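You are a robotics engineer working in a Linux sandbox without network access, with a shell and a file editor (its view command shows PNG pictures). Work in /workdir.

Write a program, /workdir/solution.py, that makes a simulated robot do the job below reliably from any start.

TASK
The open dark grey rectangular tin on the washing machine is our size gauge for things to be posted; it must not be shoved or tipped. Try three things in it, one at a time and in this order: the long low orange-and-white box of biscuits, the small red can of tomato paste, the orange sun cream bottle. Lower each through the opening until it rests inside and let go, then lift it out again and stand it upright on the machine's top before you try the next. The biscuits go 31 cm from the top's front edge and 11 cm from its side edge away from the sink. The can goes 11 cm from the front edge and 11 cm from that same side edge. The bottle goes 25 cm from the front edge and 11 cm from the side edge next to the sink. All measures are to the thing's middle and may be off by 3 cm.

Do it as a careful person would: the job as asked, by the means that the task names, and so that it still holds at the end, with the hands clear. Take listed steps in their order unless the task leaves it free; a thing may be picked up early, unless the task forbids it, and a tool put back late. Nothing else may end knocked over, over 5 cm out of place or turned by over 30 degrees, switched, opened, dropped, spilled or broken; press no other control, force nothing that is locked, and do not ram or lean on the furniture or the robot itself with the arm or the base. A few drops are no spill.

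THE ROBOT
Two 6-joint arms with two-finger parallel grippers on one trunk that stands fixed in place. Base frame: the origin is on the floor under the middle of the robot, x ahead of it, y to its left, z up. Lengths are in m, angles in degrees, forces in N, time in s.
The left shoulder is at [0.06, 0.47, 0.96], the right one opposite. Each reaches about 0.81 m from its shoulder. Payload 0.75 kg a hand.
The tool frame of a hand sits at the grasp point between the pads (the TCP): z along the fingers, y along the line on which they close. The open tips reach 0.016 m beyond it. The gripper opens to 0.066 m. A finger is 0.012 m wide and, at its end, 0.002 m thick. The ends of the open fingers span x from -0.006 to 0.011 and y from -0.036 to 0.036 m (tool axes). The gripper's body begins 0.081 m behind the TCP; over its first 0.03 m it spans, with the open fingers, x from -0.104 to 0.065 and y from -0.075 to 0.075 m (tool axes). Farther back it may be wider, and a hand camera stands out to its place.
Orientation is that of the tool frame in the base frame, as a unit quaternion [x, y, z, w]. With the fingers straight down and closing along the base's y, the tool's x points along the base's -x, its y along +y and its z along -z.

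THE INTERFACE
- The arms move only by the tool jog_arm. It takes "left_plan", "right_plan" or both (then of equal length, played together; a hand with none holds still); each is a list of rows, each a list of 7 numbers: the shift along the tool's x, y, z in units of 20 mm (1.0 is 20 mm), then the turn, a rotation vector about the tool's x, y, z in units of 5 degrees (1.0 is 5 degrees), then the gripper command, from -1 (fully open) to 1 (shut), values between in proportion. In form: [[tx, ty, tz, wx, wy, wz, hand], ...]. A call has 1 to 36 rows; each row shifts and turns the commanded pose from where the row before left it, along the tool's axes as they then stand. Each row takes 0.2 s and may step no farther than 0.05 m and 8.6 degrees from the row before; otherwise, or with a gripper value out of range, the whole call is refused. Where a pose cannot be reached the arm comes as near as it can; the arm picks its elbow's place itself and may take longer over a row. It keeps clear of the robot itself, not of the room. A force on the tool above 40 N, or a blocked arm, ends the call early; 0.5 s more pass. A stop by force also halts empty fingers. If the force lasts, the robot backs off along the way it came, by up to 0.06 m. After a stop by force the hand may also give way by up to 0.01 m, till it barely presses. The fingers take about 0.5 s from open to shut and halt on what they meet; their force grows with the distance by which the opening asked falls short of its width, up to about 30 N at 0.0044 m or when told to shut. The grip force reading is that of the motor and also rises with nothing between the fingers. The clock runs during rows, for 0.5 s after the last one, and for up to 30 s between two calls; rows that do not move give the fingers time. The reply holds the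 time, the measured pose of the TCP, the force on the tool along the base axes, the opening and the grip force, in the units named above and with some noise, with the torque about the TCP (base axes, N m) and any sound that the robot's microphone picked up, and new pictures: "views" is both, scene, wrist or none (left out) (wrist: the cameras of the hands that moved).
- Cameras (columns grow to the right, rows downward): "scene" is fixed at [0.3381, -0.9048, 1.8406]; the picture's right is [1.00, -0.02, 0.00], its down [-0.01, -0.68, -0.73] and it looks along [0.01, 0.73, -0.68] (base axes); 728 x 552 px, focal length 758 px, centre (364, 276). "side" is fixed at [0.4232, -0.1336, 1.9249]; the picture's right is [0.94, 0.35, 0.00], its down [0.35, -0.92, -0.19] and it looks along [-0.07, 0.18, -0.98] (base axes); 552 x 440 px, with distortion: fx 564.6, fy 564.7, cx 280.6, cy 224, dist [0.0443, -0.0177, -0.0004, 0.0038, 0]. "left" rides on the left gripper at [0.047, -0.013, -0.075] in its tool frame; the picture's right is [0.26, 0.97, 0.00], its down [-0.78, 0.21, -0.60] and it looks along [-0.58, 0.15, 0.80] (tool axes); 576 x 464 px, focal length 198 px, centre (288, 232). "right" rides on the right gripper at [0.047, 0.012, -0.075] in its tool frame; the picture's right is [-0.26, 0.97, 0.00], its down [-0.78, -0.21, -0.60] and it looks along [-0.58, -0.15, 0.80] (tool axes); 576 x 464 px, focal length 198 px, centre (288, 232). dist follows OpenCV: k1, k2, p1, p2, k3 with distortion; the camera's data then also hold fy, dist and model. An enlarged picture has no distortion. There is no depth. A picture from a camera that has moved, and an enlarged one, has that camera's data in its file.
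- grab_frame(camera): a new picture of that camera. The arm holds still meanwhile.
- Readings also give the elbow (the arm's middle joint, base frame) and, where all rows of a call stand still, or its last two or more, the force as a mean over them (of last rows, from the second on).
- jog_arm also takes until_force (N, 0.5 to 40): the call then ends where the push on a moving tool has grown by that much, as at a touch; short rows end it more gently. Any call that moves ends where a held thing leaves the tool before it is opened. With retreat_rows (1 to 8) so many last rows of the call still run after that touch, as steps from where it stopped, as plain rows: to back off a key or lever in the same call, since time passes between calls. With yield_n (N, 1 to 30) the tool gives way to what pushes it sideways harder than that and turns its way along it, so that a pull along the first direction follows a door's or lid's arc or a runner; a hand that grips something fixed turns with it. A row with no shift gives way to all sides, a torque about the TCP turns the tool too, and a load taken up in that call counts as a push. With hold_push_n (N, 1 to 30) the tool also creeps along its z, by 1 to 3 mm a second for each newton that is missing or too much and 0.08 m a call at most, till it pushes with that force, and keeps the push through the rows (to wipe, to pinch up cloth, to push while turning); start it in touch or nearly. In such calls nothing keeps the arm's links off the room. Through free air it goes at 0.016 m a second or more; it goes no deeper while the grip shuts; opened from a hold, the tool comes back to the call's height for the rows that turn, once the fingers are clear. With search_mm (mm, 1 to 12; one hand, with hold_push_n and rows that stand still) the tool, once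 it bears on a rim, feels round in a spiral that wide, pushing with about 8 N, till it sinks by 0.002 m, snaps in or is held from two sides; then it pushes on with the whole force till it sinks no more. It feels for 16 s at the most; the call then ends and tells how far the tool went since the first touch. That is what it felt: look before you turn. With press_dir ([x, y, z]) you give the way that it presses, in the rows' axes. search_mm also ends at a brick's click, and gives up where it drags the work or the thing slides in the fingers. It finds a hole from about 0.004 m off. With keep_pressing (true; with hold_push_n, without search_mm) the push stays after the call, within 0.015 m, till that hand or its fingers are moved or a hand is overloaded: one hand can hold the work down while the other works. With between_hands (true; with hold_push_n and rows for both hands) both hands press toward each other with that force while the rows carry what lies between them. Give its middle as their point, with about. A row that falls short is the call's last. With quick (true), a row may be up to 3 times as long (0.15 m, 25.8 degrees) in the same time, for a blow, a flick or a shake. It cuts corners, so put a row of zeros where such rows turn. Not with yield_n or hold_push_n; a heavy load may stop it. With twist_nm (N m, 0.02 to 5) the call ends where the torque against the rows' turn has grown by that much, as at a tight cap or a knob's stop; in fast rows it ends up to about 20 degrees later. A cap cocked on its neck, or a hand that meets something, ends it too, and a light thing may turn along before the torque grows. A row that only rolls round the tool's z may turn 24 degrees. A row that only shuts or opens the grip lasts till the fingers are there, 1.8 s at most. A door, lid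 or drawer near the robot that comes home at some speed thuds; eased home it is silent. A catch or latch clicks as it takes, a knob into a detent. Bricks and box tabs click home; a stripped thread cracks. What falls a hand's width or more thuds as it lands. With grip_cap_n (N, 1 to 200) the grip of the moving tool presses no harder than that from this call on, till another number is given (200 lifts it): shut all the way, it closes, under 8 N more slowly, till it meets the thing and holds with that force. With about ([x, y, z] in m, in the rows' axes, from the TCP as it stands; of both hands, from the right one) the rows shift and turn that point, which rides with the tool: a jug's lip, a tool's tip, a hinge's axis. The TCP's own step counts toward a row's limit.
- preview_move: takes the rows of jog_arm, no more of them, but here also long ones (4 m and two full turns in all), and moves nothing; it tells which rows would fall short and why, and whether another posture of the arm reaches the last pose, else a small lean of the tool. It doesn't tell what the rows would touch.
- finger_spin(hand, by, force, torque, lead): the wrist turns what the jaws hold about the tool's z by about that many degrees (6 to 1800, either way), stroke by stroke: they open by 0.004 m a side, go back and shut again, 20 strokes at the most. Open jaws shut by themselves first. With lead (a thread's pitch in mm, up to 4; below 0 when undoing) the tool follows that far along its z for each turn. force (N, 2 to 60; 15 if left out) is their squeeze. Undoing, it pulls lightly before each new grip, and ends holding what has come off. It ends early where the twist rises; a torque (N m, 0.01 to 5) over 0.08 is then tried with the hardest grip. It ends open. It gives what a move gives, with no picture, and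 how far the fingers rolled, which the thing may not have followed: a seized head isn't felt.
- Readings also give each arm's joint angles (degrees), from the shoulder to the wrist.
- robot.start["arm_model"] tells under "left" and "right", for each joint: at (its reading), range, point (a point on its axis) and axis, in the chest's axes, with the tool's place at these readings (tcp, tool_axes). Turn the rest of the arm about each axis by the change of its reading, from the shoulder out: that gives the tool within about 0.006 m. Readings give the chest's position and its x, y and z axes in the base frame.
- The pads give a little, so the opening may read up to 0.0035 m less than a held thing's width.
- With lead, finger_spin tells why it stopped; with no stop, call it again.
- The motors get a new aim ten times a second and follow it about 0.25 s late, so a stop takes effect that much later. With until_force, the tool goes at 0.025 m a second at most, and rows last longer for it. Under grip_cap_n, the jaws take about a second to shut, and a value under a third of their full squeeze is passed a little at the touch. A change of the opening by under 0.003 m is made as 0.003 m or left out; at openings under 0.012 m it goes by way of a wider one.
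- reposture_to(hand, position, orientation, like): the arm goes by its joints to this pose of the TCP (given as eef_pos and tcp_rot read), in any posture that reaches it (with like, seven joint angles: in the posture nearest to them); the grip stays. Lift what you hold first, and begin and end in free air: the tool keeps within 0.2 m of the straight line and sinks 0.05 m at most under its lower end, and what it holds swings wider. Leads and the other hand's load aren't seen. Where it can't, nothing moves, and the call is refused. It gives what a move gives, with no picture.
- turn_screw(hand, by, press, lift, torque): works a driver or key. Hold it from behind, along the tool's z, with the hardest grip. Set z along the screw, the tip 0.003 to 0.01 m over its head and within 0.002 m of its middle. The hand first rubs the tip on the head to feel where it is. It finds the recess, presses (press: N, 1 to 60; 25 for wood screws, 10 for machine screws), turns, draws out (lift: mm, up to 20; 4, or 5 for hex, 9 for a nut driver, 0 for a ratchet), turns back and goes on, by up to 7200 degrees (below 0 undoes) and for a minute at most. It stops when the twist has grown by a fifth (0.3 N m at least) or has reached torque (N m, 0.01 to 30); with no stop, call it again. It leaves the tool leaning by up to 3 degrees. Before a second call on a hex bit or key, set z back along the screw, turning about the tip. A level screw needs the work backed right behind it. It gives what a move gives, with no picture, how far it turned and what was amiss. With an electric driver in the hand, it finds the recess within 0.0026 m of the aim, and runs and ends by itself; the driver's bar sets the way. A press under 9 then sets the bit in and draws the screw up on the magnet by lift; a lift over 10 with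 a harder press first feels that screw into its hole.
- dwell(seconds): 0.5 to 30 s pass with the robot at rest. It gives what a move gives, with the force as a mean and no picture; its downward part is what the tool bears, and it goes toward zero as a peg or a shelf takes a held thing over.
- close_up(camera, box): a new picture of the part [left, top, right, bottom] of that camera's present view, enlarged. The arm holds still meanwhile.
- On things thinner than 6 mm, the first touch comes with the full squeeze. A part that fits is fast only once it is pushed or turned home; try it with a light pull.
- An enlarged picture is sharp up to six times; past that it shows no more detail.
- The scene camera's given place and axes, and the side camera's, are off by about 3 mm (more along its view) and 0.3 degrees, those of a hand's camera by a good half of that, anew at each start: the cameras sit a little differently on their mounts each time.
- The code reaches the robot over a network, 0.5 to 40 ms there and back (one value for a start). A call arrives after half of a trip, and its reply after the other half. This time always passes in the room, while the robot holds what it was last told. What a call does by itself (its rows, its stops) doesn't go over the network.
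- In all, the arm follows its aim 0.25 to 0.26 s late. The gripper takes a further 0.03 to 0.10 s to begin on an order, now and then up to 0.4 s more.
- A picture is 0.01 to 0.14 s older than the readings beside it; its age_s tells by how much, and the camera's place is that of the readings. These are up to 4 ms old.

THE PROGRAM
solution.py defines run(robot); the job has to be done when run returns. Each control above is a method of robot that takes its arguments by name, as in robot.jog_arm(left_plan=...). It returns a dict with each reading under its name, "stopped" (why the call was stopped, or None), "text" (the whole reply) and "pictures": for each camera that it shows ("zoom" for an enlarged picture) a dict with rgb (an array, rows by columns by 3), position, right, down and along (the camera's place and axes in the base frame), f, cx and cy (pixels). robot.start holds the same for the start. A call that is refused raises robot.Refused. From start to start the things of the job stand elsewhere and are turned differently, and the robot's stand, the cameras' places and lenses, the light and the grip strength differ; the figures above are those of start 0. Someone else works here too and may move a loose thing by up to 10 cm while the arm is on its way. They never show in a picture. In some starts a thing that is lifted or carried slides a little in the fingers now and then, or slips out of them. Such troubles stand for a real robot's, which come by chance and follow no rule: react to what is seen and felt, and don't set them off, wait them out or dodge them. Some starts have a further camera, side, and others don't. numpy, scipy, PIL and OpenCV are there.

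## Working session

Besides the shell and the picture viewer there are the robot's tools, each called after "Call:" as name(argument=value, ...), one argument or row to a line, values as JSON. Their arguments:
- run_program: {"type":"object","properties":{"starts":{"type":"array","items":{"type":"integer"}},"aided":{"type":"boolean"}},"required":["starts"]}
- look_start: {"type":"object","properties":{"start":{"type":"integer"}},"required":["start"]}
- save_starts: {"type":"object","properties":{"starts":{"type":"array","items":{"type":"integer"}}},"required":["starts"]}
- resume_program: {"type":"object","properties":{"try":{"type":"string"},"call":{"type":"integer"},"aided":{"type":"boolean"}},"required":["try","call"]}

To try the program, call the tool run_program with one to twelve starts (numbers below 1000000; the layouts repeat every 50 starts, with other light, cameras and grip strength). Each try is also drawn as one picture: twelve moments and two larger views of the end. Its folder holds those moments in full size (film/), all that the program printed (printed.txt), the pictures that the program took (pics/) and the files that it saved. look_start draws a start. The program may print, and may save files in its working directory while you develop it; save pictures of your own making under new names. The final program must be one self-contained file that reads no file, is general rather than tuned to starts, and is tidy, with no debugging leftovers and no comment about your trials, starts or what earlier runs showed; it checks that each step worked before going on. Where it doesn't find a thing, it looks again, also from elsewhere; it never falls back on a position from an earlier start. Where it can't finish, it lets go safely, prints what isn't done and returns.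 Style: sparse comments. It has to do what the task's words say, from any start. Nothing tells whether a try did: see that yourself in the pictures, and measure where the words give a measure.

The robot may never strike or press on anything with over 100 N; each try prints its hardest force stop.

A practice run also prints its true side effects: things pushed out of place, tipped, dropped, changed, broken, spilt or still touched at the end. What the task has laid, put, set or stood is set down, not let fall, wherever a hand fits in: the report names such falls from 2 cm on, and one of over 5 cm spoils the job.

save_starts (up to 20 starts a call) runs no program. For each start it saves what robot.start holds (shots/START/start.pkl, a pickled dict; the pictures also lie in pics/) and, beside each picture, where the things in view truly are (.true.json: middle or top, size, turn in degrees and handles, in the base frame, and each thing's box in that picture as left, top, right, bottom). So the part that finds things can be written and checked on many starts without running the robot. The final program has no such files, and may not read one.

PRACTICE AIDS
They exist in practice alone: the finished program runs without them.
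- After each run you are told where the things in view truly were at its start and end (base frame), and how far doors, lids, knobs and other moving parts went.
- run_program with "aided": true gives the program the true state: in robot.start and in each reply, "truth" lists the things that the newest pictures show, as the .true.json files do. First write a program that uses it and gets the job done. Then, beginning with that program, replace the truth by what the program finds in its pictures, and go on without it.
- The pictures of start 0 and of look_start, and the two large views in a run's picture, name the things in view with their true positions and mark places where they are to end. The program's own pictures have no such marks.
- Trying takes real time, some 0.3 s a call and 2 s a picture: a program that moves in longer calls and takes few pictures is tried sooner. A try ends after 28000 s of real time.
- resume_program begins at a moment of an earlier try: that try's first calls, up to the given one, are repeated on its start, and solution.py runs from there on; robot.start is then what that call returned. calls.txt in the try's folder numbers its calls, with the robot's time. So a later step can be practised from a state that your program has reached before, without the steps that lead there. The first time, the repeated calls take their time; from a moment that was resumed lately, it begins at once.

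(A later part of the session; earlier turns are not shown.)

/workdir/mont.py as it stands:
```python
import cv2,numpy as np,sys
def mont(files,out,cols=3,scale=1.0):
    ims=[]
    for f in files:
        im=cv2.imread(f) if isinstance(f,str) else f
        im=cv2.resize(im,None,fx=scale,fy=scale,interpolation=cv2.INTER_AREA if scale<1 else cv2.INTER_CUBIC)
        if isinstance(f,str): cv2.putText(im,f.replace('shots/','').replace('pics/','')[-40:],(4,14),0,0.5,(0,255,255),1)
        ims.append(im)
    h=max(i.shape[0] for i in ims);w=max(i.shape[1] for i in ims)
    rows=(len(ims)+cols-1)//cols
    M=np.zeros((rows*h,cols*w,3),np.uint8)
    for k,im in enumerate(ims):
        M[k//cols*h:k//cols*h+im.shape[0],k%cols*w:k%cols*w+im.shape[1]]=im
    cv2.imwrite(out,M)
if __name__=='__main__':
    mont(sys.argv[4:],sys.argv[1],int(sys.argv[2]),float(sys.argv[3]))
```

View /workdir/v/a.png

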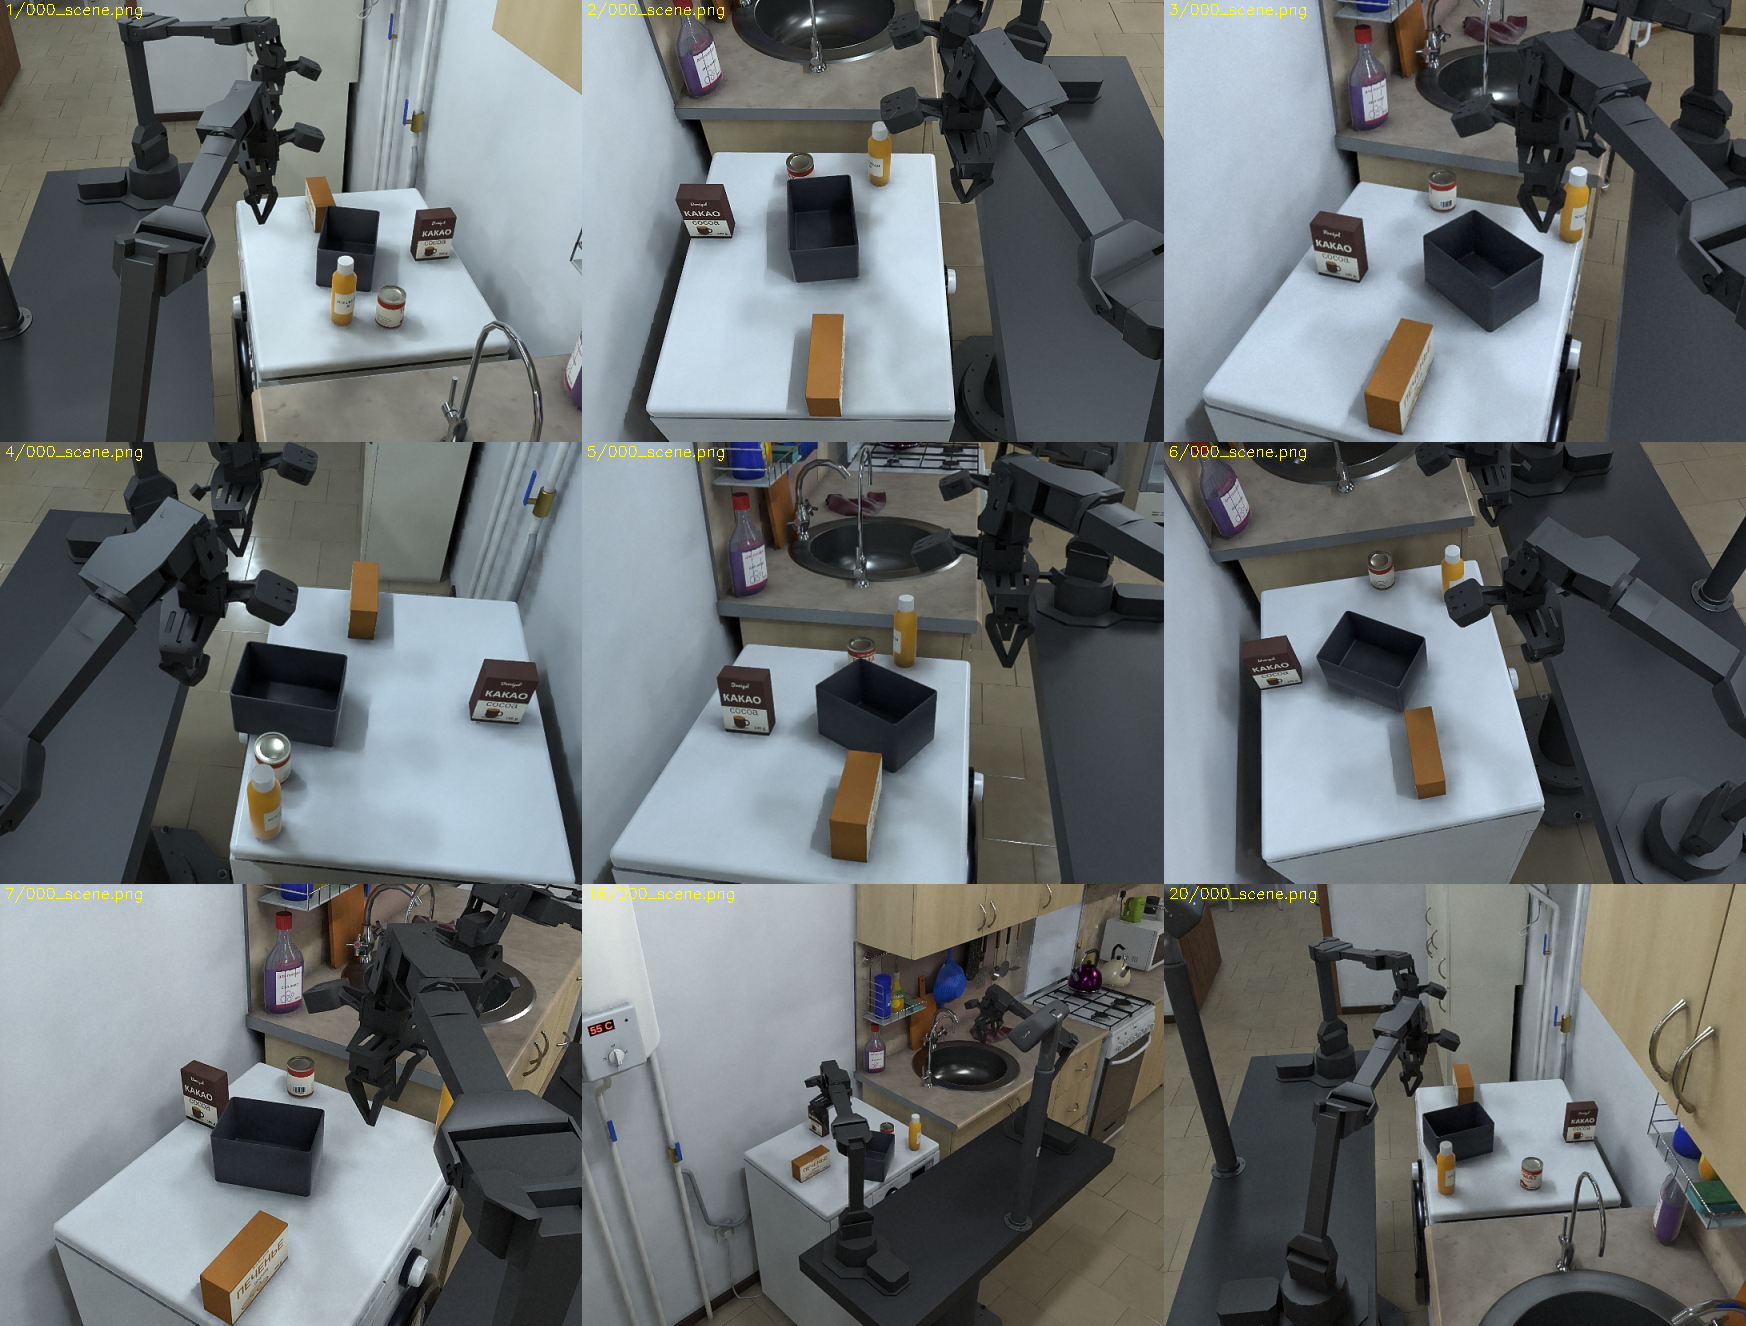

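View /workdir/v/b.png

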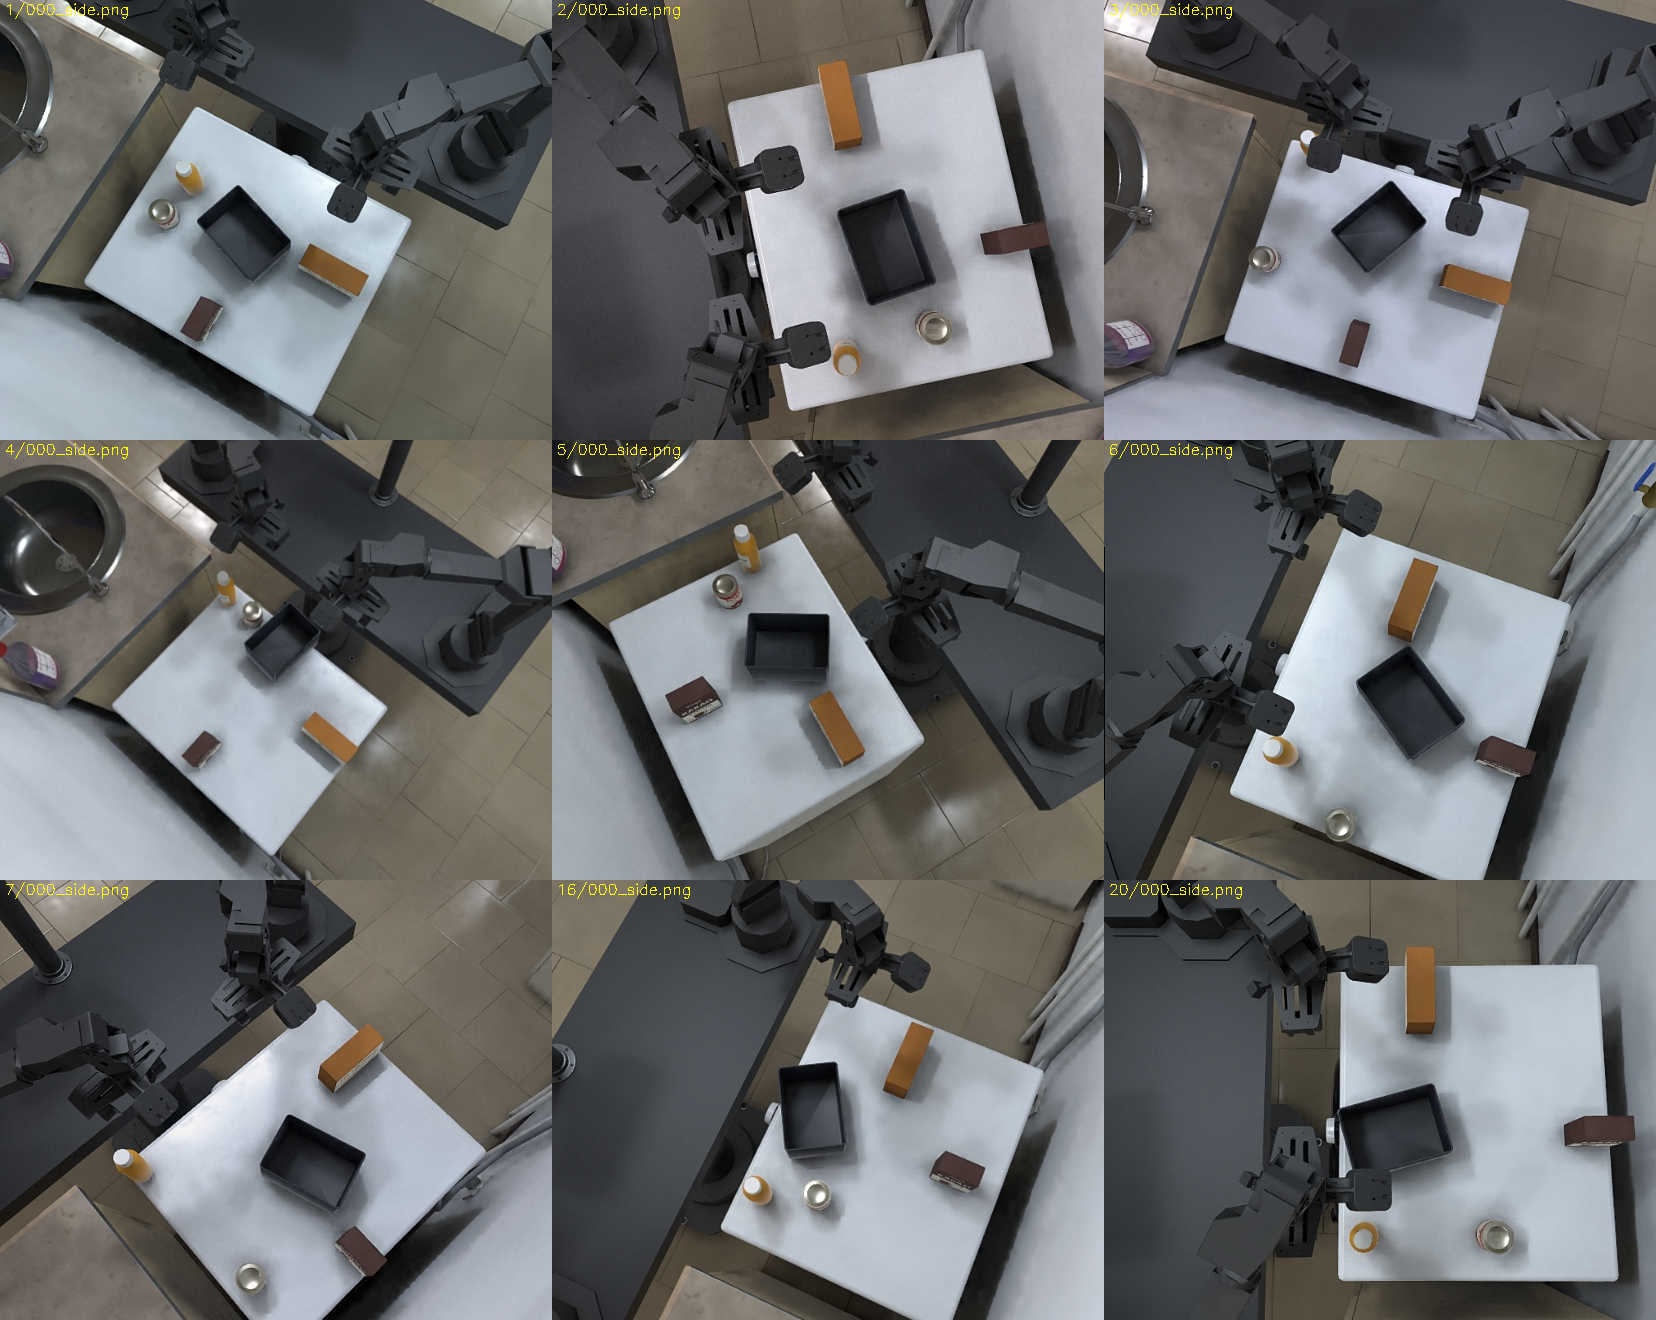

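```bash
cd /workdir; cat > lay.py <<'E'
import pickle,json,glob,os,sys
import numpy as np
def truth(s):
    T={}
    for f in glob.glob(f'/workdir/shots/{s}/pics/*.true.json'):
        for t in json.load(open(f))['things']: T[t['name']]=t
    return T
def start(s): return pickle.load(open(f'/workdir/shots/{s}/start.pkl','rb'))
if __name__=='__main__':
  L=np.array([.06,.47]);R=np.array([.06,-.47])
  for s in range(40):
    T=truth(s); tin=np.array(T['biscuit tin']['centre'][:2]); yaw=T['biscuit tin']['yaw']
    w=np.array(T['washer top']['top'][:2])-[.504,.074]
    def ang(S):
        v=tin-S; return (yaw-np.degrees(np.arctan2(v[1],v[0]))+90)%180-90
    c=lambda n:np.array(T[n]['centre'][:2])
    n=np.linalg.norm
    print(s,'tinL %.3f %4.0f tinR %.3f %4.0f | bisL %.3f canR %.3f canL %.3f botR %.3f | gB %.3f gBot %.3f'%(n(tin-L),ang(L),n(tin-R),ang(R),n(c('box of biscuits')-L),n(c('tin')-R),n(c('tin')-L),n(c('sun cream bottle')-R),n(w+[.57,.25]-L),n(w+[.51,-.11]-R)),' can-goal %.3f'%n(c('tin')-w-[.51,-.11]), 'tin-goals %.3f %.3f %.3f'%(n(tin-w-[.57,.25]),n(tin-w-[.37,.25]),n(tin-w-[.51,-.11])))
E
python3 lay.py; python3 -c "
import lay,numpy as np
for s in (0,1,2,16,22):
    m=lay.start(s)['arm_model']
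    for h in m:
        p=np.array(m[h]['point']);n=np.linalg.norm
        print(s,h,p[1],n(p[3]-p[1]),n(p[5]-p[3]),n(np.array(m[h]['tcp'])-p[5]))
"; python3 mont.py v/a.png 3 1 $(for i in 1 2 3 ; do echo shots/$i/pics/000_left.png; done) $(for i in 1 2 3 ; do echo shots/$i/pics/000_right.png; done)
```

```text
0 tinL 0.492   51 tinR 0.621  -64 | bisL 0.468 canR 0.536 canL 0.780 botR 0.473 | gB 0.555 gBot 0.576  can-goal 0.061 tin-goals 0.277 0.175 0.242
1 tinL 0.562  -68 tinR 0.719   19 | bisL 0.435 canR 0.616 canL 0.722 botR 0.559 | gB 0.537 gBot 0.609  can-goal 0.029 tin-goals 0.210 0.228 0.167
2 tinL 0.645  -35 tinR 0.628   50 | bisL 0.460 canR 0.573 canL 0.799 botR 0.435 | gB 0.577 gBot 0.546  can-goal 0.035 tin-goals 0.226 0.242 0.150
3 tinL 0.551   17 tinR 0.626  -89 | bisL 0.450 canR 0.572 canL 0.810 botR 0.397 | gB 0.555 gBot 0.576  can-goal 0.076 tin-goals 0.257 0.208 0.185
4 tinL 0.496   46 tinR 0.640  -66 | bisL 0.449 canR 0.531 canL 0.586 botR 0.457 | gB 0.585 gBot 0.647  can-goal 0.201 tin-goals 0.325 0.219 0.236
5 tinL 0.581   14 tinR 0.673  -83 | bisL 0.461 canR 0.580 canL 0.763 botR 0.483 | gB 0.602 gBot 0.616  can-goal 0.037 tin-goals 0.239 0.196 0.192
6 tinL 0.624    8 tinR 0.695  -82 | bisL 0.455 canR 0.507 canL 0.783 botR 0.453 | gB 0.555 gBot 0.576  can-goal 0.084 tin-goals 0.206 0.251 0.160
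7 tinL 0.591   56 tinR 0.752  -32 | bisL 0.385 canR 0.655 canL 0.801 botR 0.406 | gB 0.537 gBot 0.609  can-goal 0.113 tin-goals 0.190 0.247 0.175
8 tinL 0.612  -24 tinR 0.663   61 | bisL 0.489 canR 0.581 canL 0.799 botR 0.455 | gB 0.602 gBot 0.616  can-goal 0.051 tin-goals 0.251 0.226 0.161
9 tinL 0.465   30 tinR 0.692  -77 | bisL 0.403 canR 0.613 canL 0.713 botR 0.444 | gB 0.585 gBot 0.647  can-goal 0.037 tin-goals 0.283 0.163 0.264
10 tinL 0.486    6 tinR 0.629   72 | bisL 0.453 canR 0.544 canL 0.806 botR 0.415 | gB 0.555 gBot 0.576  can-goal 0.079 tin-goals 0.270 0.166 0.248
11 tinL 0.620   53 tinR 0.620  -45 | bisL 0.348 canR 0.558 canL 0.813 botR 0.384 | gB 0.555 gBot 0.576  can-goal 0.082 tin-goals 0.271 0.267 0.119
12 tinL 0.636  -40 tinR 0.667   48 | bisL 0.447 canR 0.589 canL 0.837 botR 0.383 | gB 0.577 gBot 0.546  can-goal 0.073 tin-goals 0.188 0.228 0.181
13 tinL 0.623   22 tinR 0.678  -71 | bisL 0.442 canR 0.630 canL 0.765 botR 0.420 | gB 0.555 gBot 0.576  can-goal 0.061 tin-goals 0.221 0.254 0.148
14 tinL 0.554   18 tinR 0.666  -83 | bisL 0.368 canR 0.574 canL 0.710 botR 0.427 | gB 0.555 gBot 0.576  can-goal 0.024 tin-goals 0.216 0.193 0.194
15 tinL 0.627   68 tinR 0.698  -22 | bisL 0.444 canR 0.535 canL 0.783 botR 0.443 | gB 0.555 gBot 0.576  can-goal 0.064 tin-goals 0.205 0.254 0.161
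16 tinL 0.449   -9 tinR 0.653   55 | bisL 0.449 canR 0.569 canL 0.615 botR 0.473 | gB 0.537 gBot 0.609  can-goal 0.096 tin-goals 0.292 0.183 0.246
17 tinL 0.628  -18 tinR 0.671   70 | bisL 0.386 canR 0.554 canL 0.785 botR 0.392 | gB 0.555 gBot 0.576  can-goal 0.056 tin-goals 0.229 0.260 0.140
18 tinL 0.655  -39 tinR 0.646   48 | bisL 0.417 canR 0.454 canL 0.644 botR 0.388 | gB 0.622 gBot 0.588  can-goal 0.227 tin-goals 0.234 0.225 0.162
19 tinL 0.692   55 tinR 0.669  -33 | bisL 0.443 canR 0.547 canL 0.826 botR 0.416 | gB 0.577 gBot 0.546  can-goal 0.052 tin-goals 0.217 0.282 0.150
20 tinL 0.558   66 tinR 0.617  -40 | bisL 0.435 canR 0.618 canL 0.802 botR 0.449 | gB 0.602 gBot 0.616  can-goal 0.036 tin-goals 0.298 0.213 0.209
21 tinL 0.617   37 tinR 0.659  -58 | bisL 0.542 canR 0.593 canL 0.769 botR 0.496 | gB 0.602 gBot 0.616  can-goal 0.024 tin-goals 0.256 0.232 0.155
22 tinL 0.391   44 tinR 0.719  -68 | bisL 0.463 canR 0.585 canL 0.642 botR 0.480 | gB 0.537 gBot 0.609  can-goal 0.060 tin-goals 0.256 0.112 0.306
23 tinL 0.618  -60 tinR 0.734   32 | bisL 0.394 canR 0.595 canL 0.551 botR 0.471 | gB 0.538 gBot 0.609  can-goal 0.150 tin-goals 0.218 0.276 0.148
24 tinL 0.531  -40 tinR 0.655   35 | bisL 0.418 canR 0.584 canL 0.777 botR 0.436 | gB 0.538 gBot 0.609  can-goal 0.086 tin-goals 0.269 0.227 0.166
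25 tinL 0.631   73 tinR 0.660  -21 | bisL 0.454 canR 0.468 canL 0.739 botR 0.364 | gB 0.555 gBot 0.576  can-goal 0.108 tin-goals 0.240 0.265 0.130
26 tinL 0.523  -41 tinR 0.673   36 | bisL 0.450 canR 0.719 canL 0.688 botR 0.468 | gB 0.585 gBot 0.647  can-goal 0.085 tin-goals 0.283 0.205 0.206
27 tinL 0.561  -46 tinR 0.611   27 | bisL 0.481 canR 0.596 canL 0.839 botR 0.451 | gB 0.555 gBot 0.576  can-goal 0.105 tin-goals 0.272 0.222 0.173
28 tinL 0.496    7 tinR 0.666   80 | bisL 0.549 canR 0.651 canL 0.738 botR 0.523 | gB 0.602 gBot 0.616  can-goal 0.047 tin-goals 0.267 0.147 0.270
29 tinL 0.585   -2 tinR 0.642   78 | bisL 0.495 canR 0.483 canL 0.737 botR 0.415 | gB 0.555 gBot 0.576  can-goal 0.094 tin-goals 0.243 0.229 0.157
30 tinL 0.624   30 tinR 0.654  -65 | bisL 0.428 canR 0.645 canL 0.801 botR 0.416 | gB 0.622 gBot 0.588  can-goal 0.058 tin-goals 0.220 0.194 0.192
31 tinL 0.566  -41 tinR 0.605   32 | bisL 0.436 canR 0.614 canL 0.757 botR 0.437 | gB 0.555 gBot 0.576  can-goal 0.043 tin-goals 0.277 0.229 0.168
32 tinL 0.594  -57 tinR 0.566   15 | bisL 0.475 canR 0.552 canL 0.820 botR 0.343 | gB 0.577 gBot 0.546  can-goal 0.046 tin-goals 0.276 0.219 0.180
33 tinL 0.660   34 tinR 0.641  -58 | bisL 0.401 canR 0.495 canL 0.749 botR 0.383 | gB 0.622 gBot 0.588  can-goal 0.108 tin-goals 0.240 0.231 0.155
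34 tinL 0.622  -55 tinR 0.672   32 | bisL 0.474 canR 0.530 canL 0.787 botR 0.394 | gB 0.555 gBot 0.576  can-goal 0.070 tin-goals 0.226 0.254 0.144
35 tinL 0.646   55 tinR 0.564  -47 | bisL 0.500 canR 0.633 canL 0.788 botR 0.397 | gB 0.577 gBot 0.546  can-goal 0.086 tin-goals 0.284 0.263 0.128
36 tinL 0.604   74 tinR 0.643  -23 | bisL 0.416 canR 0.419 canL 0.636 botR 0.361 | gB 0.577 gBot 0.546  can-goal 0.220 tin-goals 0.201 0.200 0.190
37 tinL 0.556   45 tinR 0.654  -57 | bisL 0.376 canR 0.672 canL 0.724 botR 0.499 | gB 0.538 gBot 0.609  can-goal 0.068 tin-goals 0.271 0.247 0.142
38 tinL 0.533   67 tinR 0.649  -38 | bisL 0.413 canR 0.614 canL 0.802 botR 0.414 | gB 0.555 gBot 0.576  can-goal 0.076 tin-goals 0.235 0.183 0.206
39 tinL 0.568   65 tinR 0.579  -45 | bisL 0.357 canR 0.537 canL 0.784 botR 0.415 | gB 0.555 gBot 0.576  can-goal 0.064 tin-goals 0.303 0.244 0.168
0 left [0.06 0.47 0.  ] 0.3058780475941351 0.30003001516514977 0.19971286888931322
0 right [ 0.06 -0.47  0.  ] 0.30588247743210134 0.29996761491867746 0.19971714998967915
1 left [0.06 0.47 0.  ] 0.3058957502156576 0.29999094986349173 0.19970726075934248
1 right [ 0.06 -0.47  0.  ] 0.3059146613027888 0.29997394886889756 0.19981543984387193
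2 left [0.06 0.47 0.  ] 0.30582470469208334 0.3000094831834487 0.19971702481260833
2 right [ 0.06 -0.47  0.  ] 0.3058447481975128 0.29996018069070435 0.19971131665481556
16 left [0.06 0.47 0.  ] 0.30588177454696447 0.3000731410839697 0.1997084374782398
16 right [ 0.06 -0.47  0.  ] 0.30586707897385756 0.29997458225656387 0.1997042313021935
22 left [0.06 0.47 0.  ] 0.3058463012691179 0.3000418137526835 0.1997112415463887
22 right [ 0.06 -0.47  0.  ] 0.30582388722923526 0.30000608327165634 0.19970305455851195
```

View /workdir/v/a.png

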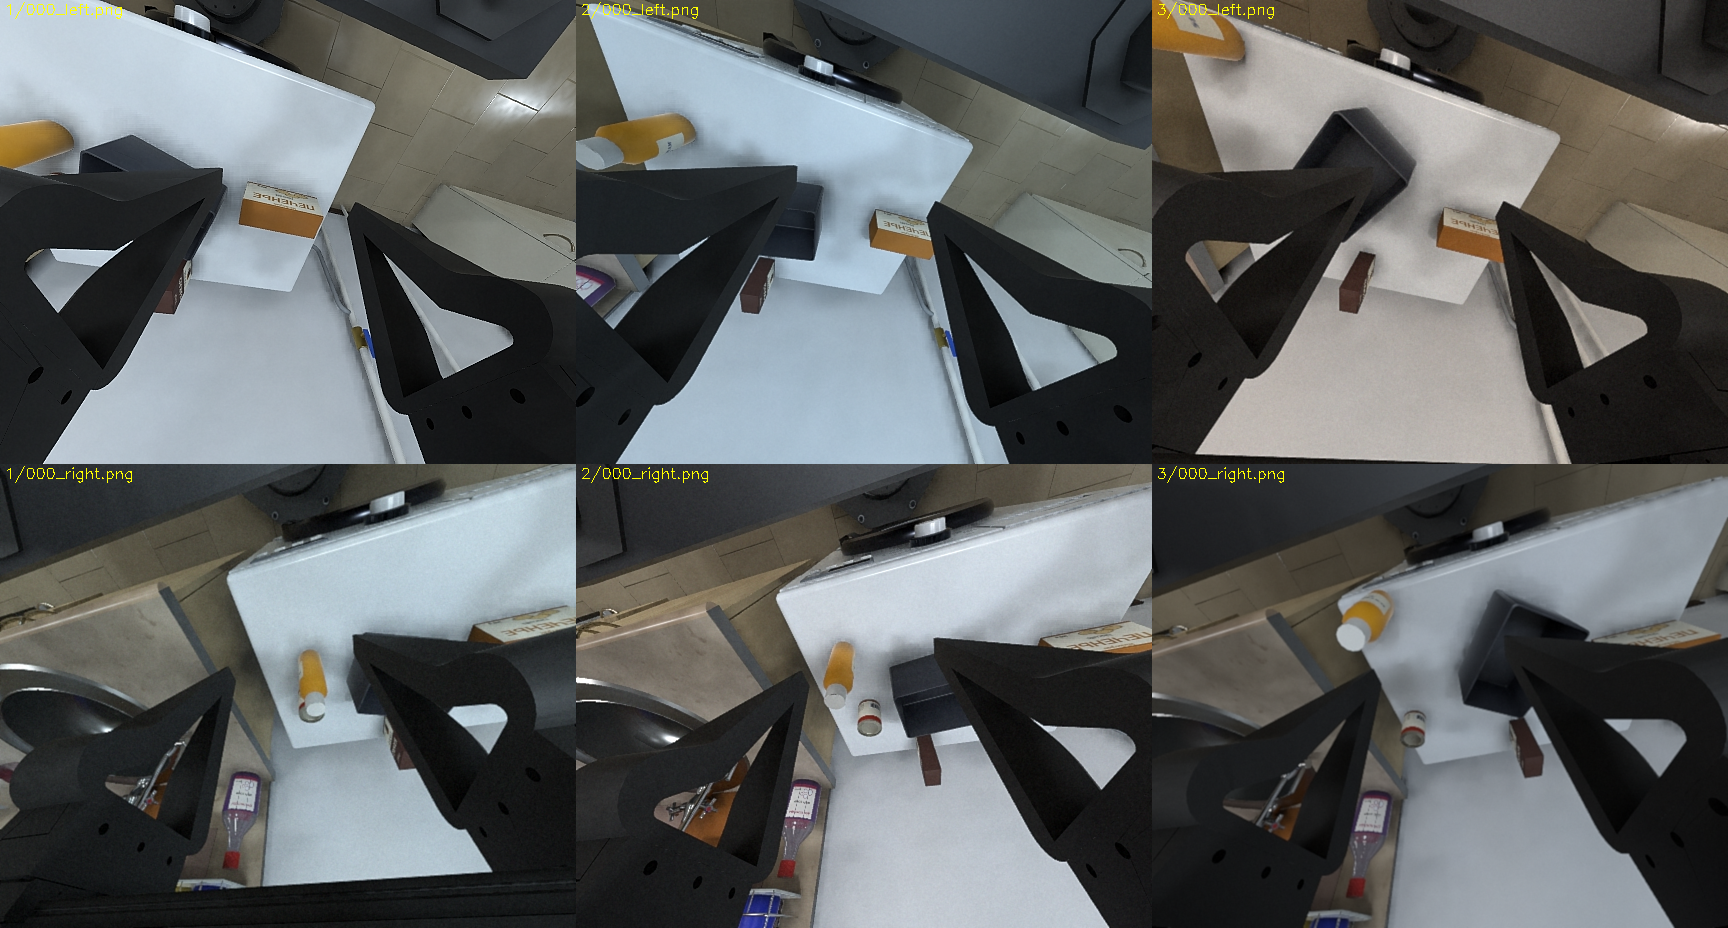

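```bash
cd /workdir; cat > explib.py <<'E'
import pickle, time
import numpy as np
from scipy.spatial.transform import Rotation as Rot
np.set_printoptions(precision=4, suppress=True, linewidth=200)
SH={'left':np.array([.06,.47,.96]),'right':np.array([.06,-.47,.96])}
DOWN=np.diag([-1.,1,-1])
def ori(yaw,pitch=0,roll=0):
    return Rot.from_euler('ZYX',[yaw,-pitch,roll],degrees=True).as_matrix()@DOWN
class X:
    def __init__(s,robot):
        s.r=robot; s.last=robot.start; s.log=[]
        s.cmd={h:s.pose(h) for h in SH}; s.g={h:-1. for h in SH}
    def pose(s,h):
        return np.array(s.last[h+'_eef_pos']),Rot.from_quat(s.last[h+'_tcp_rot']).as_matrix()
    def rows(s,h,p,R,step=.03,ang=6):
        p0,R0=s.cmd[h]; w=Rot.from_matrix(R0.T@R).as_rotvec()
        n=int(max(1,np.ceil(np.linalg.norm(p-p0)/step),np.ceil(np.degrees(np.linalg.norm(w))/ang)))
        out=[];Rc=R0
        for i in range(n):
            out.append(list(map(float,np.r_[Rc.T@(p-p0)/n/.02,np.degrees(w)/n/5,s.g[h]])))
            Rc=Rc@Rot.from_rotvec(w/n).as_matrix()
        return out
    def go(s,h,p,R,step=.03,ang=6,still=1,**k):
        p=np.array(p,float)
        rows=s.rows(h,p,R,step,ang)+[[0]*6+[s.g[h]]]*still
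        for i in range(0,len(rows),36):
            s.upd(s.r.jog_arm(**{h+'_plan':rows[i:i+36]},**k))
        s.cmd[h]=(p,R); s.rep(h)
        return s.last
    def upd(s,r):
        s.last={**s.last,**r}
    def rep(s,h):
        p,R=s.pose(h);pc,Rc=s.cmd[h]
        print(h,'t',s.last['time_s'],'cmd',pc,'err mm',np.round((p-pc)*1000,1),'rot',np.round(Rot.from_matrix(R@Rc.T).as_rotvec(degrees=True),2),'F',s.last[h+'_wrist_force'],'w',s.last[h+'_grip_width'],s.last[h+'_grip_force'],s.last['stopped'],s.last[h+'_joint angles'])
    def snap(s,cam,box=None,tag=''):
        r=s.r.grab_frame(camera=cam) if box is None else s.r.close_up(camera=cam,box=[int(b) for b in box])
        d={k:v for k,v in s.last.items() if k not in('pictures','truth')}
        d.update({k:v for k,v in r.items()}); d['tag']=tag; d['cam']=cam; d['box']=box;d['cmd']=dict(s.cmd)
        s.log.append(d); return r
    def save(s,name='log.pkl'):
        pickle.dump(s.log,open(name,'wb'))
def proj(c,P):
    d=np.asarray(P)-c['position']; z=d@c['along']
    return np.array([c['cx']+c['f']*(d@c['right'])/z,c['cy']+c['f']*(d@c['down'])/z]).T
E
cat > exp1.py <<'E'
def run(robot):
    x=X(robot); h='left'
    for i in range(3): x.go(h,*x.cmd[h])
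    print(x.last['text'])
    x.go('right',[.25,-.45,1.15],ori(0))
    x.go(h,[.45,.25,1.05],ori(0))
    for i in range(2): x.go(h,*x.cmd[h])
    r=x.snap('left'); print(r['text'],r.keys())
    sc=robot.start['pictures']['scene']
    u,v=proj(sc,x.pose(h)[0]+[0,0,.07])
    r=x.snap('scene',[u-110,v-90,u+110,v+90]); print(r['text'],{k:(v if k!='rgb' else v.shape) for k,v in r['pictures']['zoom'].items()})
    r=x.snap('scene',[u-30,v-20,u+30,v+20]); print(r['text'],{k:(v if k!='rgb' else v.shape) for k,v in r['pictures']['zoom'].items()})
    r=x.snap('side',[100,50,450,400]); print(r['text'],{k:(v if k!='rgb' else v.shape) for k,v in r['pictures']['zoom'].items()})
    r=x.snap('left',[0,0,576,464]); print(r['text'],{k:(v if k!='rgb' else v.shape) for k,v in r['pictures']['zoom'].items()})
    for d in (.53,.56,.58,.59,.60,.62):
        p=SH[h]+d*np.array([.8,-.6,0]);p[2]=.88
        r=robot.preview_move(left_plan=x.rows(h,p,ori(-37)));print(d,r['text'])
    print(r)
    for d in (.5,.53,.55,.56,.57):
        p=SH[h]+d*np.array([.8,-.6,0]);p[2]=1.0
        x.go(h,p,ori(-37))
    x.snap('left')
    for pit,d in ((15,.58),(30,.62),(45,.68),(45,.71)):
        p=SH[h]+d*np.array([.8,-.6,0]);p[2]=1.02
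        x.go(h,p,ori(-37,pit)); x.snap('left')
    x.snap('scene')
    x.save()
E
cat explib.py exp1.py > solution.py
```

```text
(no output)
```

Call:
run_program(
  starts=[0],
  aided=true,
)

```text
start 0: the program ran to its end; ended at 21 s after 33 calls; force stops 0; side effects: none; picture: runs/003_start0/film.png
truly, at the start (base frame, m): box of biscuits middle [0.48, 0.264, 0.857], turned -90.0 degrees; dark box top [0.355, 0.076, 0.824], turned 178.0 degrees; washer top top [0.504, 0.074, 0.82], turned 180.0 degrees; tin middle [0.505, -0.171, 0.855], turned 127.0 degrees; sun cream bottle middle [0.406, -0.148, 0.895], turned -48.0 degrees; biscuit tin middle [0.355, 0.076, 0.87], turned 178.0 degrees; washing machine soap drawer middle [0.323, 0.252, 0.714], slid to 0.0 (shut 0.0, open 0.15); washing machine no-spin key middle [0.258, -0.094, 0.695], slid to -0.0 (shut 0.0, open 0.003); washing machine start key middle [0.258, -0.13, 0.695], slid to -0.0 (shut 0.0, open 0.003); washing machine cold wash key middle [0.258, -0.058, 0.695], slid to -0.0 (shut 0.0, open 0.003); washing machine programme dial middle [0.248, 0.059, 0.724], turned to 0.0 degrees (shut 0.0, open 315.0); washing machine power key middle [0.258, -0.166, 0.695], slid to -0.0 (shut 0.0, open 0.003); box of cocoa middle [0.68, 0.07, 0.877], turned 180.0 degrees; drinking water tap lever middle [0.535, -0.42, 0.926], turned to 0.0 degrees (shut 0.0, open 80.0)
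truly, at the end (base frame, m): box of biscuits middle [0.48, 0.264, 0.857], turned -90.0 degrees; dark box top [0.355, 0.076, 0.824], turned 178.0 degrees; washer top top [0.504, 0.074, 0.82], turned 180.0 degrees; tin middle [0.505, -0.171, 0.855], turned 127.0 degrees; sun cream bottle middle [0.406, -0.148, 0.895], turned -48.0 degrees; box of cocoa middle [0.68, 0.07, 0.877], turned 180.0 degrees; biscuit tin middle [0.355, 0.076, 0.87], turned 178.0 degrees; drinking water tap lever middle [0.535, -0.42, 0.926], turned to 0.0 degrees (shut 0.0, open 80.0)
truly, parts that move: washing machine soap drawer slides from 0 (shut) to 150 (open) mm: 0 at the start, 0 to 0 on the way, 0 at the end; washing machine no-spin key slides from 0 (shut) to 3 (open) mm: -0 at the start, -0 to -0 on the way, -0 at the end; washing machine start key slides from 0 (shut) to 3 (open) mm: -0 at the start, -0 to -0 on the way, -0 at the end; washing machine cold wash key slides from 0 (shut) to 3 (open) mm: -0 at the start, -0 to -0 on the way, -0 at the end; washing machine programme dial turns from 0 (shut) to 315 (open) degrees: 0 at the start, 0 to 0 on the way, 0 at the end; washing machine power key slides from 0 (shut) to 3 (open) mm: -0 at the start, -0 to -0 on the way, -0 at the end; drinking water tap lever turns from 0 (shut) to 80 (open) degrees: 0 at the start, 0 to 0 on the way, 0 at the end
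895], 'size': [0.046, 0.046, 0.15], 'yaw': -48.0, 'tilt': 0, 'foot_top_z': [0.82, 0.97]}, {'name': 'biscuit tin', 'centre': [0.355, 0.076, 0.87], 'size': [0.17, 0.12, 0.1], 'yaw': 178.0, 'tilt': 0, 'foot_top_z': [0.82, 0.92]}, {'name': 'box of cocoa', 'centre': [0.68, 0.07, 0.877], 'size': [0.08, 0.04, 0.115], 'yaw': 180.0, 'tilt': 0, 'foot_top_z': [0.82, 0.935]}, {'name': 'drinking water tap lever', 'centre': [0.535, -0.42, 0.926], 'handles': [[0.535, -0.416, 0.963]], 'moves': 'turns', 'axis': [0.0, -1.0, 0.0], 'pivot': [0.535, -0.425, 0.913], 'now': 0.0, 'shut_open': [0.0, 80.0]}, {'name': 'washing machine soap drawer', 'centre': [0.323, 0.252, 0.714], 'handles': [[0.262, 0.259, 0.712]], 'moves': 'slides', 'axis': [-1.0, 0.0, 0.0], 'now': 0.0, 'shut_open': [0.0, 0.15]}, {'name': 'washing machine programme dial', 'centre': [0.248, 0.059, 0.724], 'handles': [[0.24, 0.059, 0.724]], 'moves': 'turns', 'axis': [1.0, 0.0, 0.0], 'pivot': [0.261, 0.059, 0.724], 'now': 0.0, 'shut_open': [0.0, 315.0]}], 'pictures': {}}
left t 12.1 cmd [0.46 0.17 1.  ] err mm [-1.2  2.3  0.9] rot [0.07 0.22 0.38] F [-16.1, 13.2, -4.9] w 0.066 0.0 None [36.7, 29.3, 0.0, 59.2, 0.1, 91.8, 0.1]
left t 13.2 cmd [0.484 0.152 1.   ] err mm [-0.3  1.1  0.9] rot [-0.15 -0.07  0.28] F [-23.0, 17.4, -10.0] w 0.066 0.0 None [36.8, 38.0, 0.0, 44.1, 0.1, 97.8, 0.0]
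left t 14.2 cmd [0.5  0.14 1.  ] err mm [-0.4  1.   2.2] rot [-0.11  0.04  0.28] F [-23.2, 18.3, -9.9] w 0.066 0.1 None [36.8, 47.2, 0.0, 26.9, 0.1, 105.9, 0.1]
left t 14.9 cmd [0.508 0.134 1.   ] err mm [-3.8  3.4  1.4] rot [-0.11  0.04  0.28] F [-13.0, 9.2, -3.2] w 0.066 0.1 None [36.8, 52.7, 0.0, 16.5, 0.1, 110.8, 0.1]
left t 15.6 cmd [0.516 0.128 1.   ] err mm [-11.5   9.1   1.5] rot [-0.15 -0.07  0.28] F [-10.8, 7.3, -2.3] w 0.066 0.1 None [36.8, 52.9, 0.0, 16.1, 0.1, 111.0, 0.1]
left t 17.0 cmd [0.524 0.122 1.02 ] err mm [-11.    9.  -18.6] rot [1.31 1.6  0.03] F [22.7, -15.9, 4.4] w 0.066 0.1 None [36.8, 35.4, 0.0, 49.7, 0.0, 82.0, -0.2]
left t 18.4 cmd [0.556 0.098 1.02 ] err mm [ -9.6   7.5 -19.7] rot [ 1.26  1.74 -0.14] F [22.6, -17.7, 5.4] w 0.066 0.0 None [36.8, 33.4, 0.0, 56.7, 0.1, 62.2, -0.3]
left t 19.8 cmd [0.604 0.062 1.02 ] err mm [-14.9  10.8  -2.3] rot [ 0.62  0.65 -0.22] F [-18.5, 14.6, -3.9] w 0.066 0.0 None [36.9, 35.5, 0.0, 56.2, 0.1, 44.3, -0.4]
left t 20.8 cmd [0.628 0.044 1.02 ] err mm [-13.5   9.2  -1.5] rot [ 0.32  0.37 -0.05] F [-25.5, 19.0, -8.0] w 0.066 0.0 None [36.9, 45.4, 0.0, 38.3, 0.1, 51.9, -0.2]
```

```bash
cd /workdir; ls -R runs/003_start0 | head -60; cut -c1-420 runs/003_start0/printed.txt | head -120 | grep -v "^left_\|^right_" 
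```

```text
runs/003_start0:
calls.txt
film
film.png
log.pkl
pics
printed.txt
solution.py

runs/003_start0/film:
00_0s.png
01_0s.png
02_6s.png
03_6s.png
04_12s.png
05_12s.png
06_18s.png
07_18s.png
08_21s.png
09_21s.png
10_21s.png
11_21s.png

runs/003_start0/pics:
000_left.json
000_left.png
000_right.json
000_right.png
000_scene.json
000_scene.png
000_side.json
000_side.png
009_left.json
009_left.png
010_zoom.json
010_zoom.png
011_zoom.json
011_zoom.png
012_zoom.json
012_zoom.png
013_zoom.json
013_zoom.png
026_left.json
026_left.png
028_left.json
028_left.png
031_left.json
031_left.png
033_left.json
033_left.png
035_left.json
035_left.png
036_scene.json
036_scene.png
left t 1.0 cmd [0.3388 0.2464 1.107 ] err mm [ 0.1  0.4 -0.1] rot [ 0.12 -0.    0.11] F [4.6, -2.4, 3.8] w 0.066 0.0 None [38.8, 0.7, 0.0, 80.2, -0.1, 99.8, 38.6]
left t 1.9 cmd [0.3388 0.2464 1.107 ] err mm [ 0.1  0.4 -0.2] rot [ 0.11 -0.   -0.  ] F [5.0, -3.2, 3.0] w 0.066 0.0 None [38.8, 0.7, 0.0, 80.3, -0.1, 99.8, 38.6]
left t 2.8 cmd [0.3388 0.2464 1.107 ] err mm [ 0.   0.4 -0.2] rot [ 0.11 -0.   -0.  ] F [4.3, -2.3, 2.7] w 0.066 0.0 None [38.8, 0.7, 0.0, 80.3, -0.1, 99.7, 38.7]
time_s: 2.8
left joints allow a turn about the tool's z of: [210.0, -130.0]
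chest position: [-0.0002, 0.0, 0.9598]
chest axes: [[1.0, 0.0, 0.0], [0.0, 1.0, 0.0], [0.0, 0.0, 1.0]]
right t 6.0 cmd [ 0.25 -0.45  1.15] err mm [ 2.3 -0.2 -1.3] rot [0.57 0.23 0.  ] F [11.3, 1.6, 8.9] w 0.066 0.1 None [5.2, -28.4, 0.0, 99.7, 0.7, 108.8, 5.4]
left t 7.7 cmd [0.45 0.25 1.05] err mm [-2.8  1.8  2.3] rot [0.23 0.46 0.23] F [-17.5, 8.4, -7.6] w 0.066 0.0 None [29.4, 17.5, 0.0, 68.0, 0.1, 95.0, 29.6]
left t 8.7 cmd [0.45 0.25 1.05] err mm [-2.5  1.8  2.5] rot [0.11 0.34 0.34] F [-15.3, 7.5, -6.2] w 0.066 0.1 None [29.4, 17.5, 0.0, 67.9, 0.1, 95.0, 29.6]
left t 9.6 cmd [0.45 0.25 1.05] err mm [-2.3  1.7  2.6] rot [0.11 0.34 0.34] F [-13.9, 6.1, -5.6] w 0.066 0.0 None [29.4, 17.5, 0.0, 67.9, 0.1, 95.0, 29.6]
taken dict_keys(['stopped', 'text', 'taken', 'truth', 'pictures'])
3.07 times; it has an f, cx and cy of its own {'position': array([ 0.3381, -0.9048,  1.8406]), 'right': array([ 0.9998, -0.0179,  0.    ]), 'down': array([-0.0122, -0.6811, -0.7321]), 'along': array([ 0.0131,  0.732 , -0.6812]), 'f': 2325.5, 'cx': 210.7, 'cy': 736.0, 'age_s': 0.12, 'rgb': (552, 728, 3)}
12.13 times; it has an f, cx and cy of its own {'position': array([ 0.3381, -0.9048,  1.8406]), 'right': array([ 0.9998, -0.0179,  0.    ]), 'down': array([-0.0122, -0.6811, -0.7321]), 'along': array([ 0.0131,  0.732 , -0.6812]), 'f': 9200.8, 'cx': -242.7, 'cy': 2096.0, 'age_s': 0.093, 'rgb': (552, 728, 3)}
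1.27 times; it has an f, cx and cy of its own {'position': array([ 0.4232, -0.1336,  1.9249]), 'right': array([0.9363, 0.3513, 0.    ]), 'down': array([ 0.3451, -0.9197, -0.1874]), 'along': array([-0.0658,  0.1755, -0.9823]), 'f': 717.6, 'cx': 283.8, 'cy': 220.0, 'age_s': 0.124, 'rgb': (443, 552, 3)}
1.00 times; it has an f, cx and cy of its own {'position': array([0.4019, 0.2399, 1.128 ]), 'right': array([-0.2601,  0.9656,  0.0025]), 'down': array([0.7768, 0.2078, 0.5945]), 'along': array([ 0.5735,  0.1566, -0.8041]), 'f': 197.6, 'cx': 288.0, 'cy': 232.0, 'age_s': 0.095, 'rgb': (464, 576, 3)}
0.53 every row is in reach
0.56 every row is in reach
0.58 every row is in reach
0.59 every row is in reach
0.6 left hand would fall short: row 8 (row 8: joint 2 at its end (1 is at the shoulder); short by 0.013 m and 2.0 degrees; no clear posture reaches the last pose from here; it does with the tool turned by [-9.0, -12.0, 0.0] degrees about the base axes)
0.62 left hand would fall short: row 8, 9 (row 8: the arm is stretched; short by 0.022 m and 3.0 degrees; no clear posture reaches the last pose from here; it does with the tool turned by [4.0, -30.0, 0.0] degrees about the base axes)
{'stopped': None, 'text': 'left hand would fall short: row 8, 9 (row 8: the arm is stretched; short by 0.022 m and 3.0 degrees; no clear posture reaches the last pose from here; it does with the tool turned by [4.0, -30.0, 0.0] degrees about the base axes)', 'left hand would fall short': 'row 8, 9 (row 8: the arm is stretched; short by 0.022 m and 3.0 degrees; no clear posture reaches the last pose from here; it does
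left t 12.1 cmd [0.46 0.17 1.  ] err mm [-1.2  2.3  0.9] rot [0.07 0.22 0.38] F [-16.1, 13.2, -4.9] w 0.066 0.0 None [36.7, 29.3, 0.0, 59.2, 0.1, 91.8, 0.1]
left t 13.2 cmd [0.484 0.152 1.   ] err mm [-0.3  1.1  0.9] rot [-0.15 -0.07  0.28] F [-23.0, 17.4, -10.0] w 0.066 0.0 None [36.8, 38.0, 0.0, 44.1, 0.1, 97.8, 0.0]
left t 14.2 cmd [0.5  0.14 1.  ] err mm [-0.4  1.   2.2] rot [-0.11  0.04  0.28] F [-23.2, 18.3, -9.9] w 0.066 0.1 None [36.8, 47.2, 0.0, 26.9, 0.1, 105.9, 0.1]
left t 14.9 cmd [0.508 0.134 1.   ] err mm [-3.8  3.4  1.4] rot [-0.11  0.04  0.28] F [-13.0, 9.2, -3.2] w 0.066 0.1 None [36.8, 52.7, 0.0, 16.5, 0.1, 110.8, 0.1]
left t 15.6 cmd [0.516 0.128 1.   ] err mm [-11.5   9.1   1.5] rot [-0.15 -0.07  0.28] F [-10.8, 7.3, -2.3] w 0.066 0.1 None [36.8, 52.9, 0.0, 16.1, 0.1, 111.0, 0.1]
left t 17.0 cmd [0.524 0.122 1.02 ] err mm [-11.    9.  -18.6] rot [1.31 1.6  0.03] F [22.7, -15.9, 4.4] w 0.066 0.1 None [36.8, 35.4, 0.0, 49.7, 0.0, 82.0, -0.2]
left t 18.4 cmd [0.556 0.098 1.02 ] err mm [ -9.6   7.5 -19.7] rot [ 1.26  1.74 -0.14] F [22.6, -17.7, 5.4] w 0.066 0.0 None [36.8, 33.4, 0.0, 56.7, 0.1, 62.2, -0.3]
left t 19.8 cmd [0.604 0.062 1.02 ] err mm [-14.9  10.8  -2.3] rot [ 0.62  0.65 -0.22] F [-18.5, 14.6, -3.9] w 0.066 0.0 None [36.9, 35.5, 0.0, 56.2, 0.1, 44.3, -0.4]
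left t 20.8 cmd [0.628 0.044 1.02 ] err mm [-13.5   9.2  -1.5] rot [ 0.32  0.37 -0.05] F [-25.5, 19.0, -8.0] w 0.066 0.0 None [36.9, 45.4, 0.0, 38.3, 0.1, 51.9, -0.2]
```

```bash
cd /workdir; P=runs/003_start0/pics; python3 mont.py v/a.png 3 0.9 $P/009_left.png $P/010_zoom.png $P/012_zoom.png $P/028_left.png $P/031_left.png $P/035_left.png $P/036_scene.png $P/011_zoom.png; sed -n 4,26p runs/003_start0/printed.txt | cut -c1-200
```

```text
time_s: 2.8
left_eef_pos: [0.3388, 0.2468, 1.1068]
left_tcp_rot: [0.001, 1.0, 0.004, -0.004]
left_wrist_force: [4.3, -2.3, 2.7]
left_mean force: [4.0, -2.32, 3.64]
left_torque: [0.01, 0.14, -0.05]
left_grip_width: 0.066
left_grip_force: 0.0
left_joint angles: [38.8, 0.7, 0.0, 80.3, -0.1, 99.7, 38.7]
left_elbow: [0.109, 0.43, 1.2589]
right_eef_pos: [0.2723, -0.0987, 1.1063]
right_tcp_rot: [-0.001, 1.0, -0.005, -0.004]
right_wrist_force: [-4.3, -7.8, -7.7]
right_mean force: [-4.54, -8.13, -7.0]
right_torque: [0.24, -0.24, -0.05]
right_grip_width: 0.066
right_grip_force: 0.1
right_joint angles: [60.1, 15.9, 0.0, 59.9, 0.2, 105.0, 60.0]
right_elbow: [0.129, -0.3489, 1.2321]
left joints allow a turn about the tool's z of: [210.0, -130.0]
chest position: [-0.0002, 0.0, 0.9598]
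chest axes: [[1.0, 0.0, 0.0], [0.0, 1.0, 0.0], [0.0, 0.0, 1.0]]
right t 6.0 cmd [ 0.25 -0.45  1.15] err mm [ 2.3 -0.2 -1.3] rot [0.57 0.23 0.  ] F [11.3, 1.6, 8.9] w 0.066 0.1 None [5.2, -28.4, 0.0, 99.7, 0.7, 108.8, 5.4]
```

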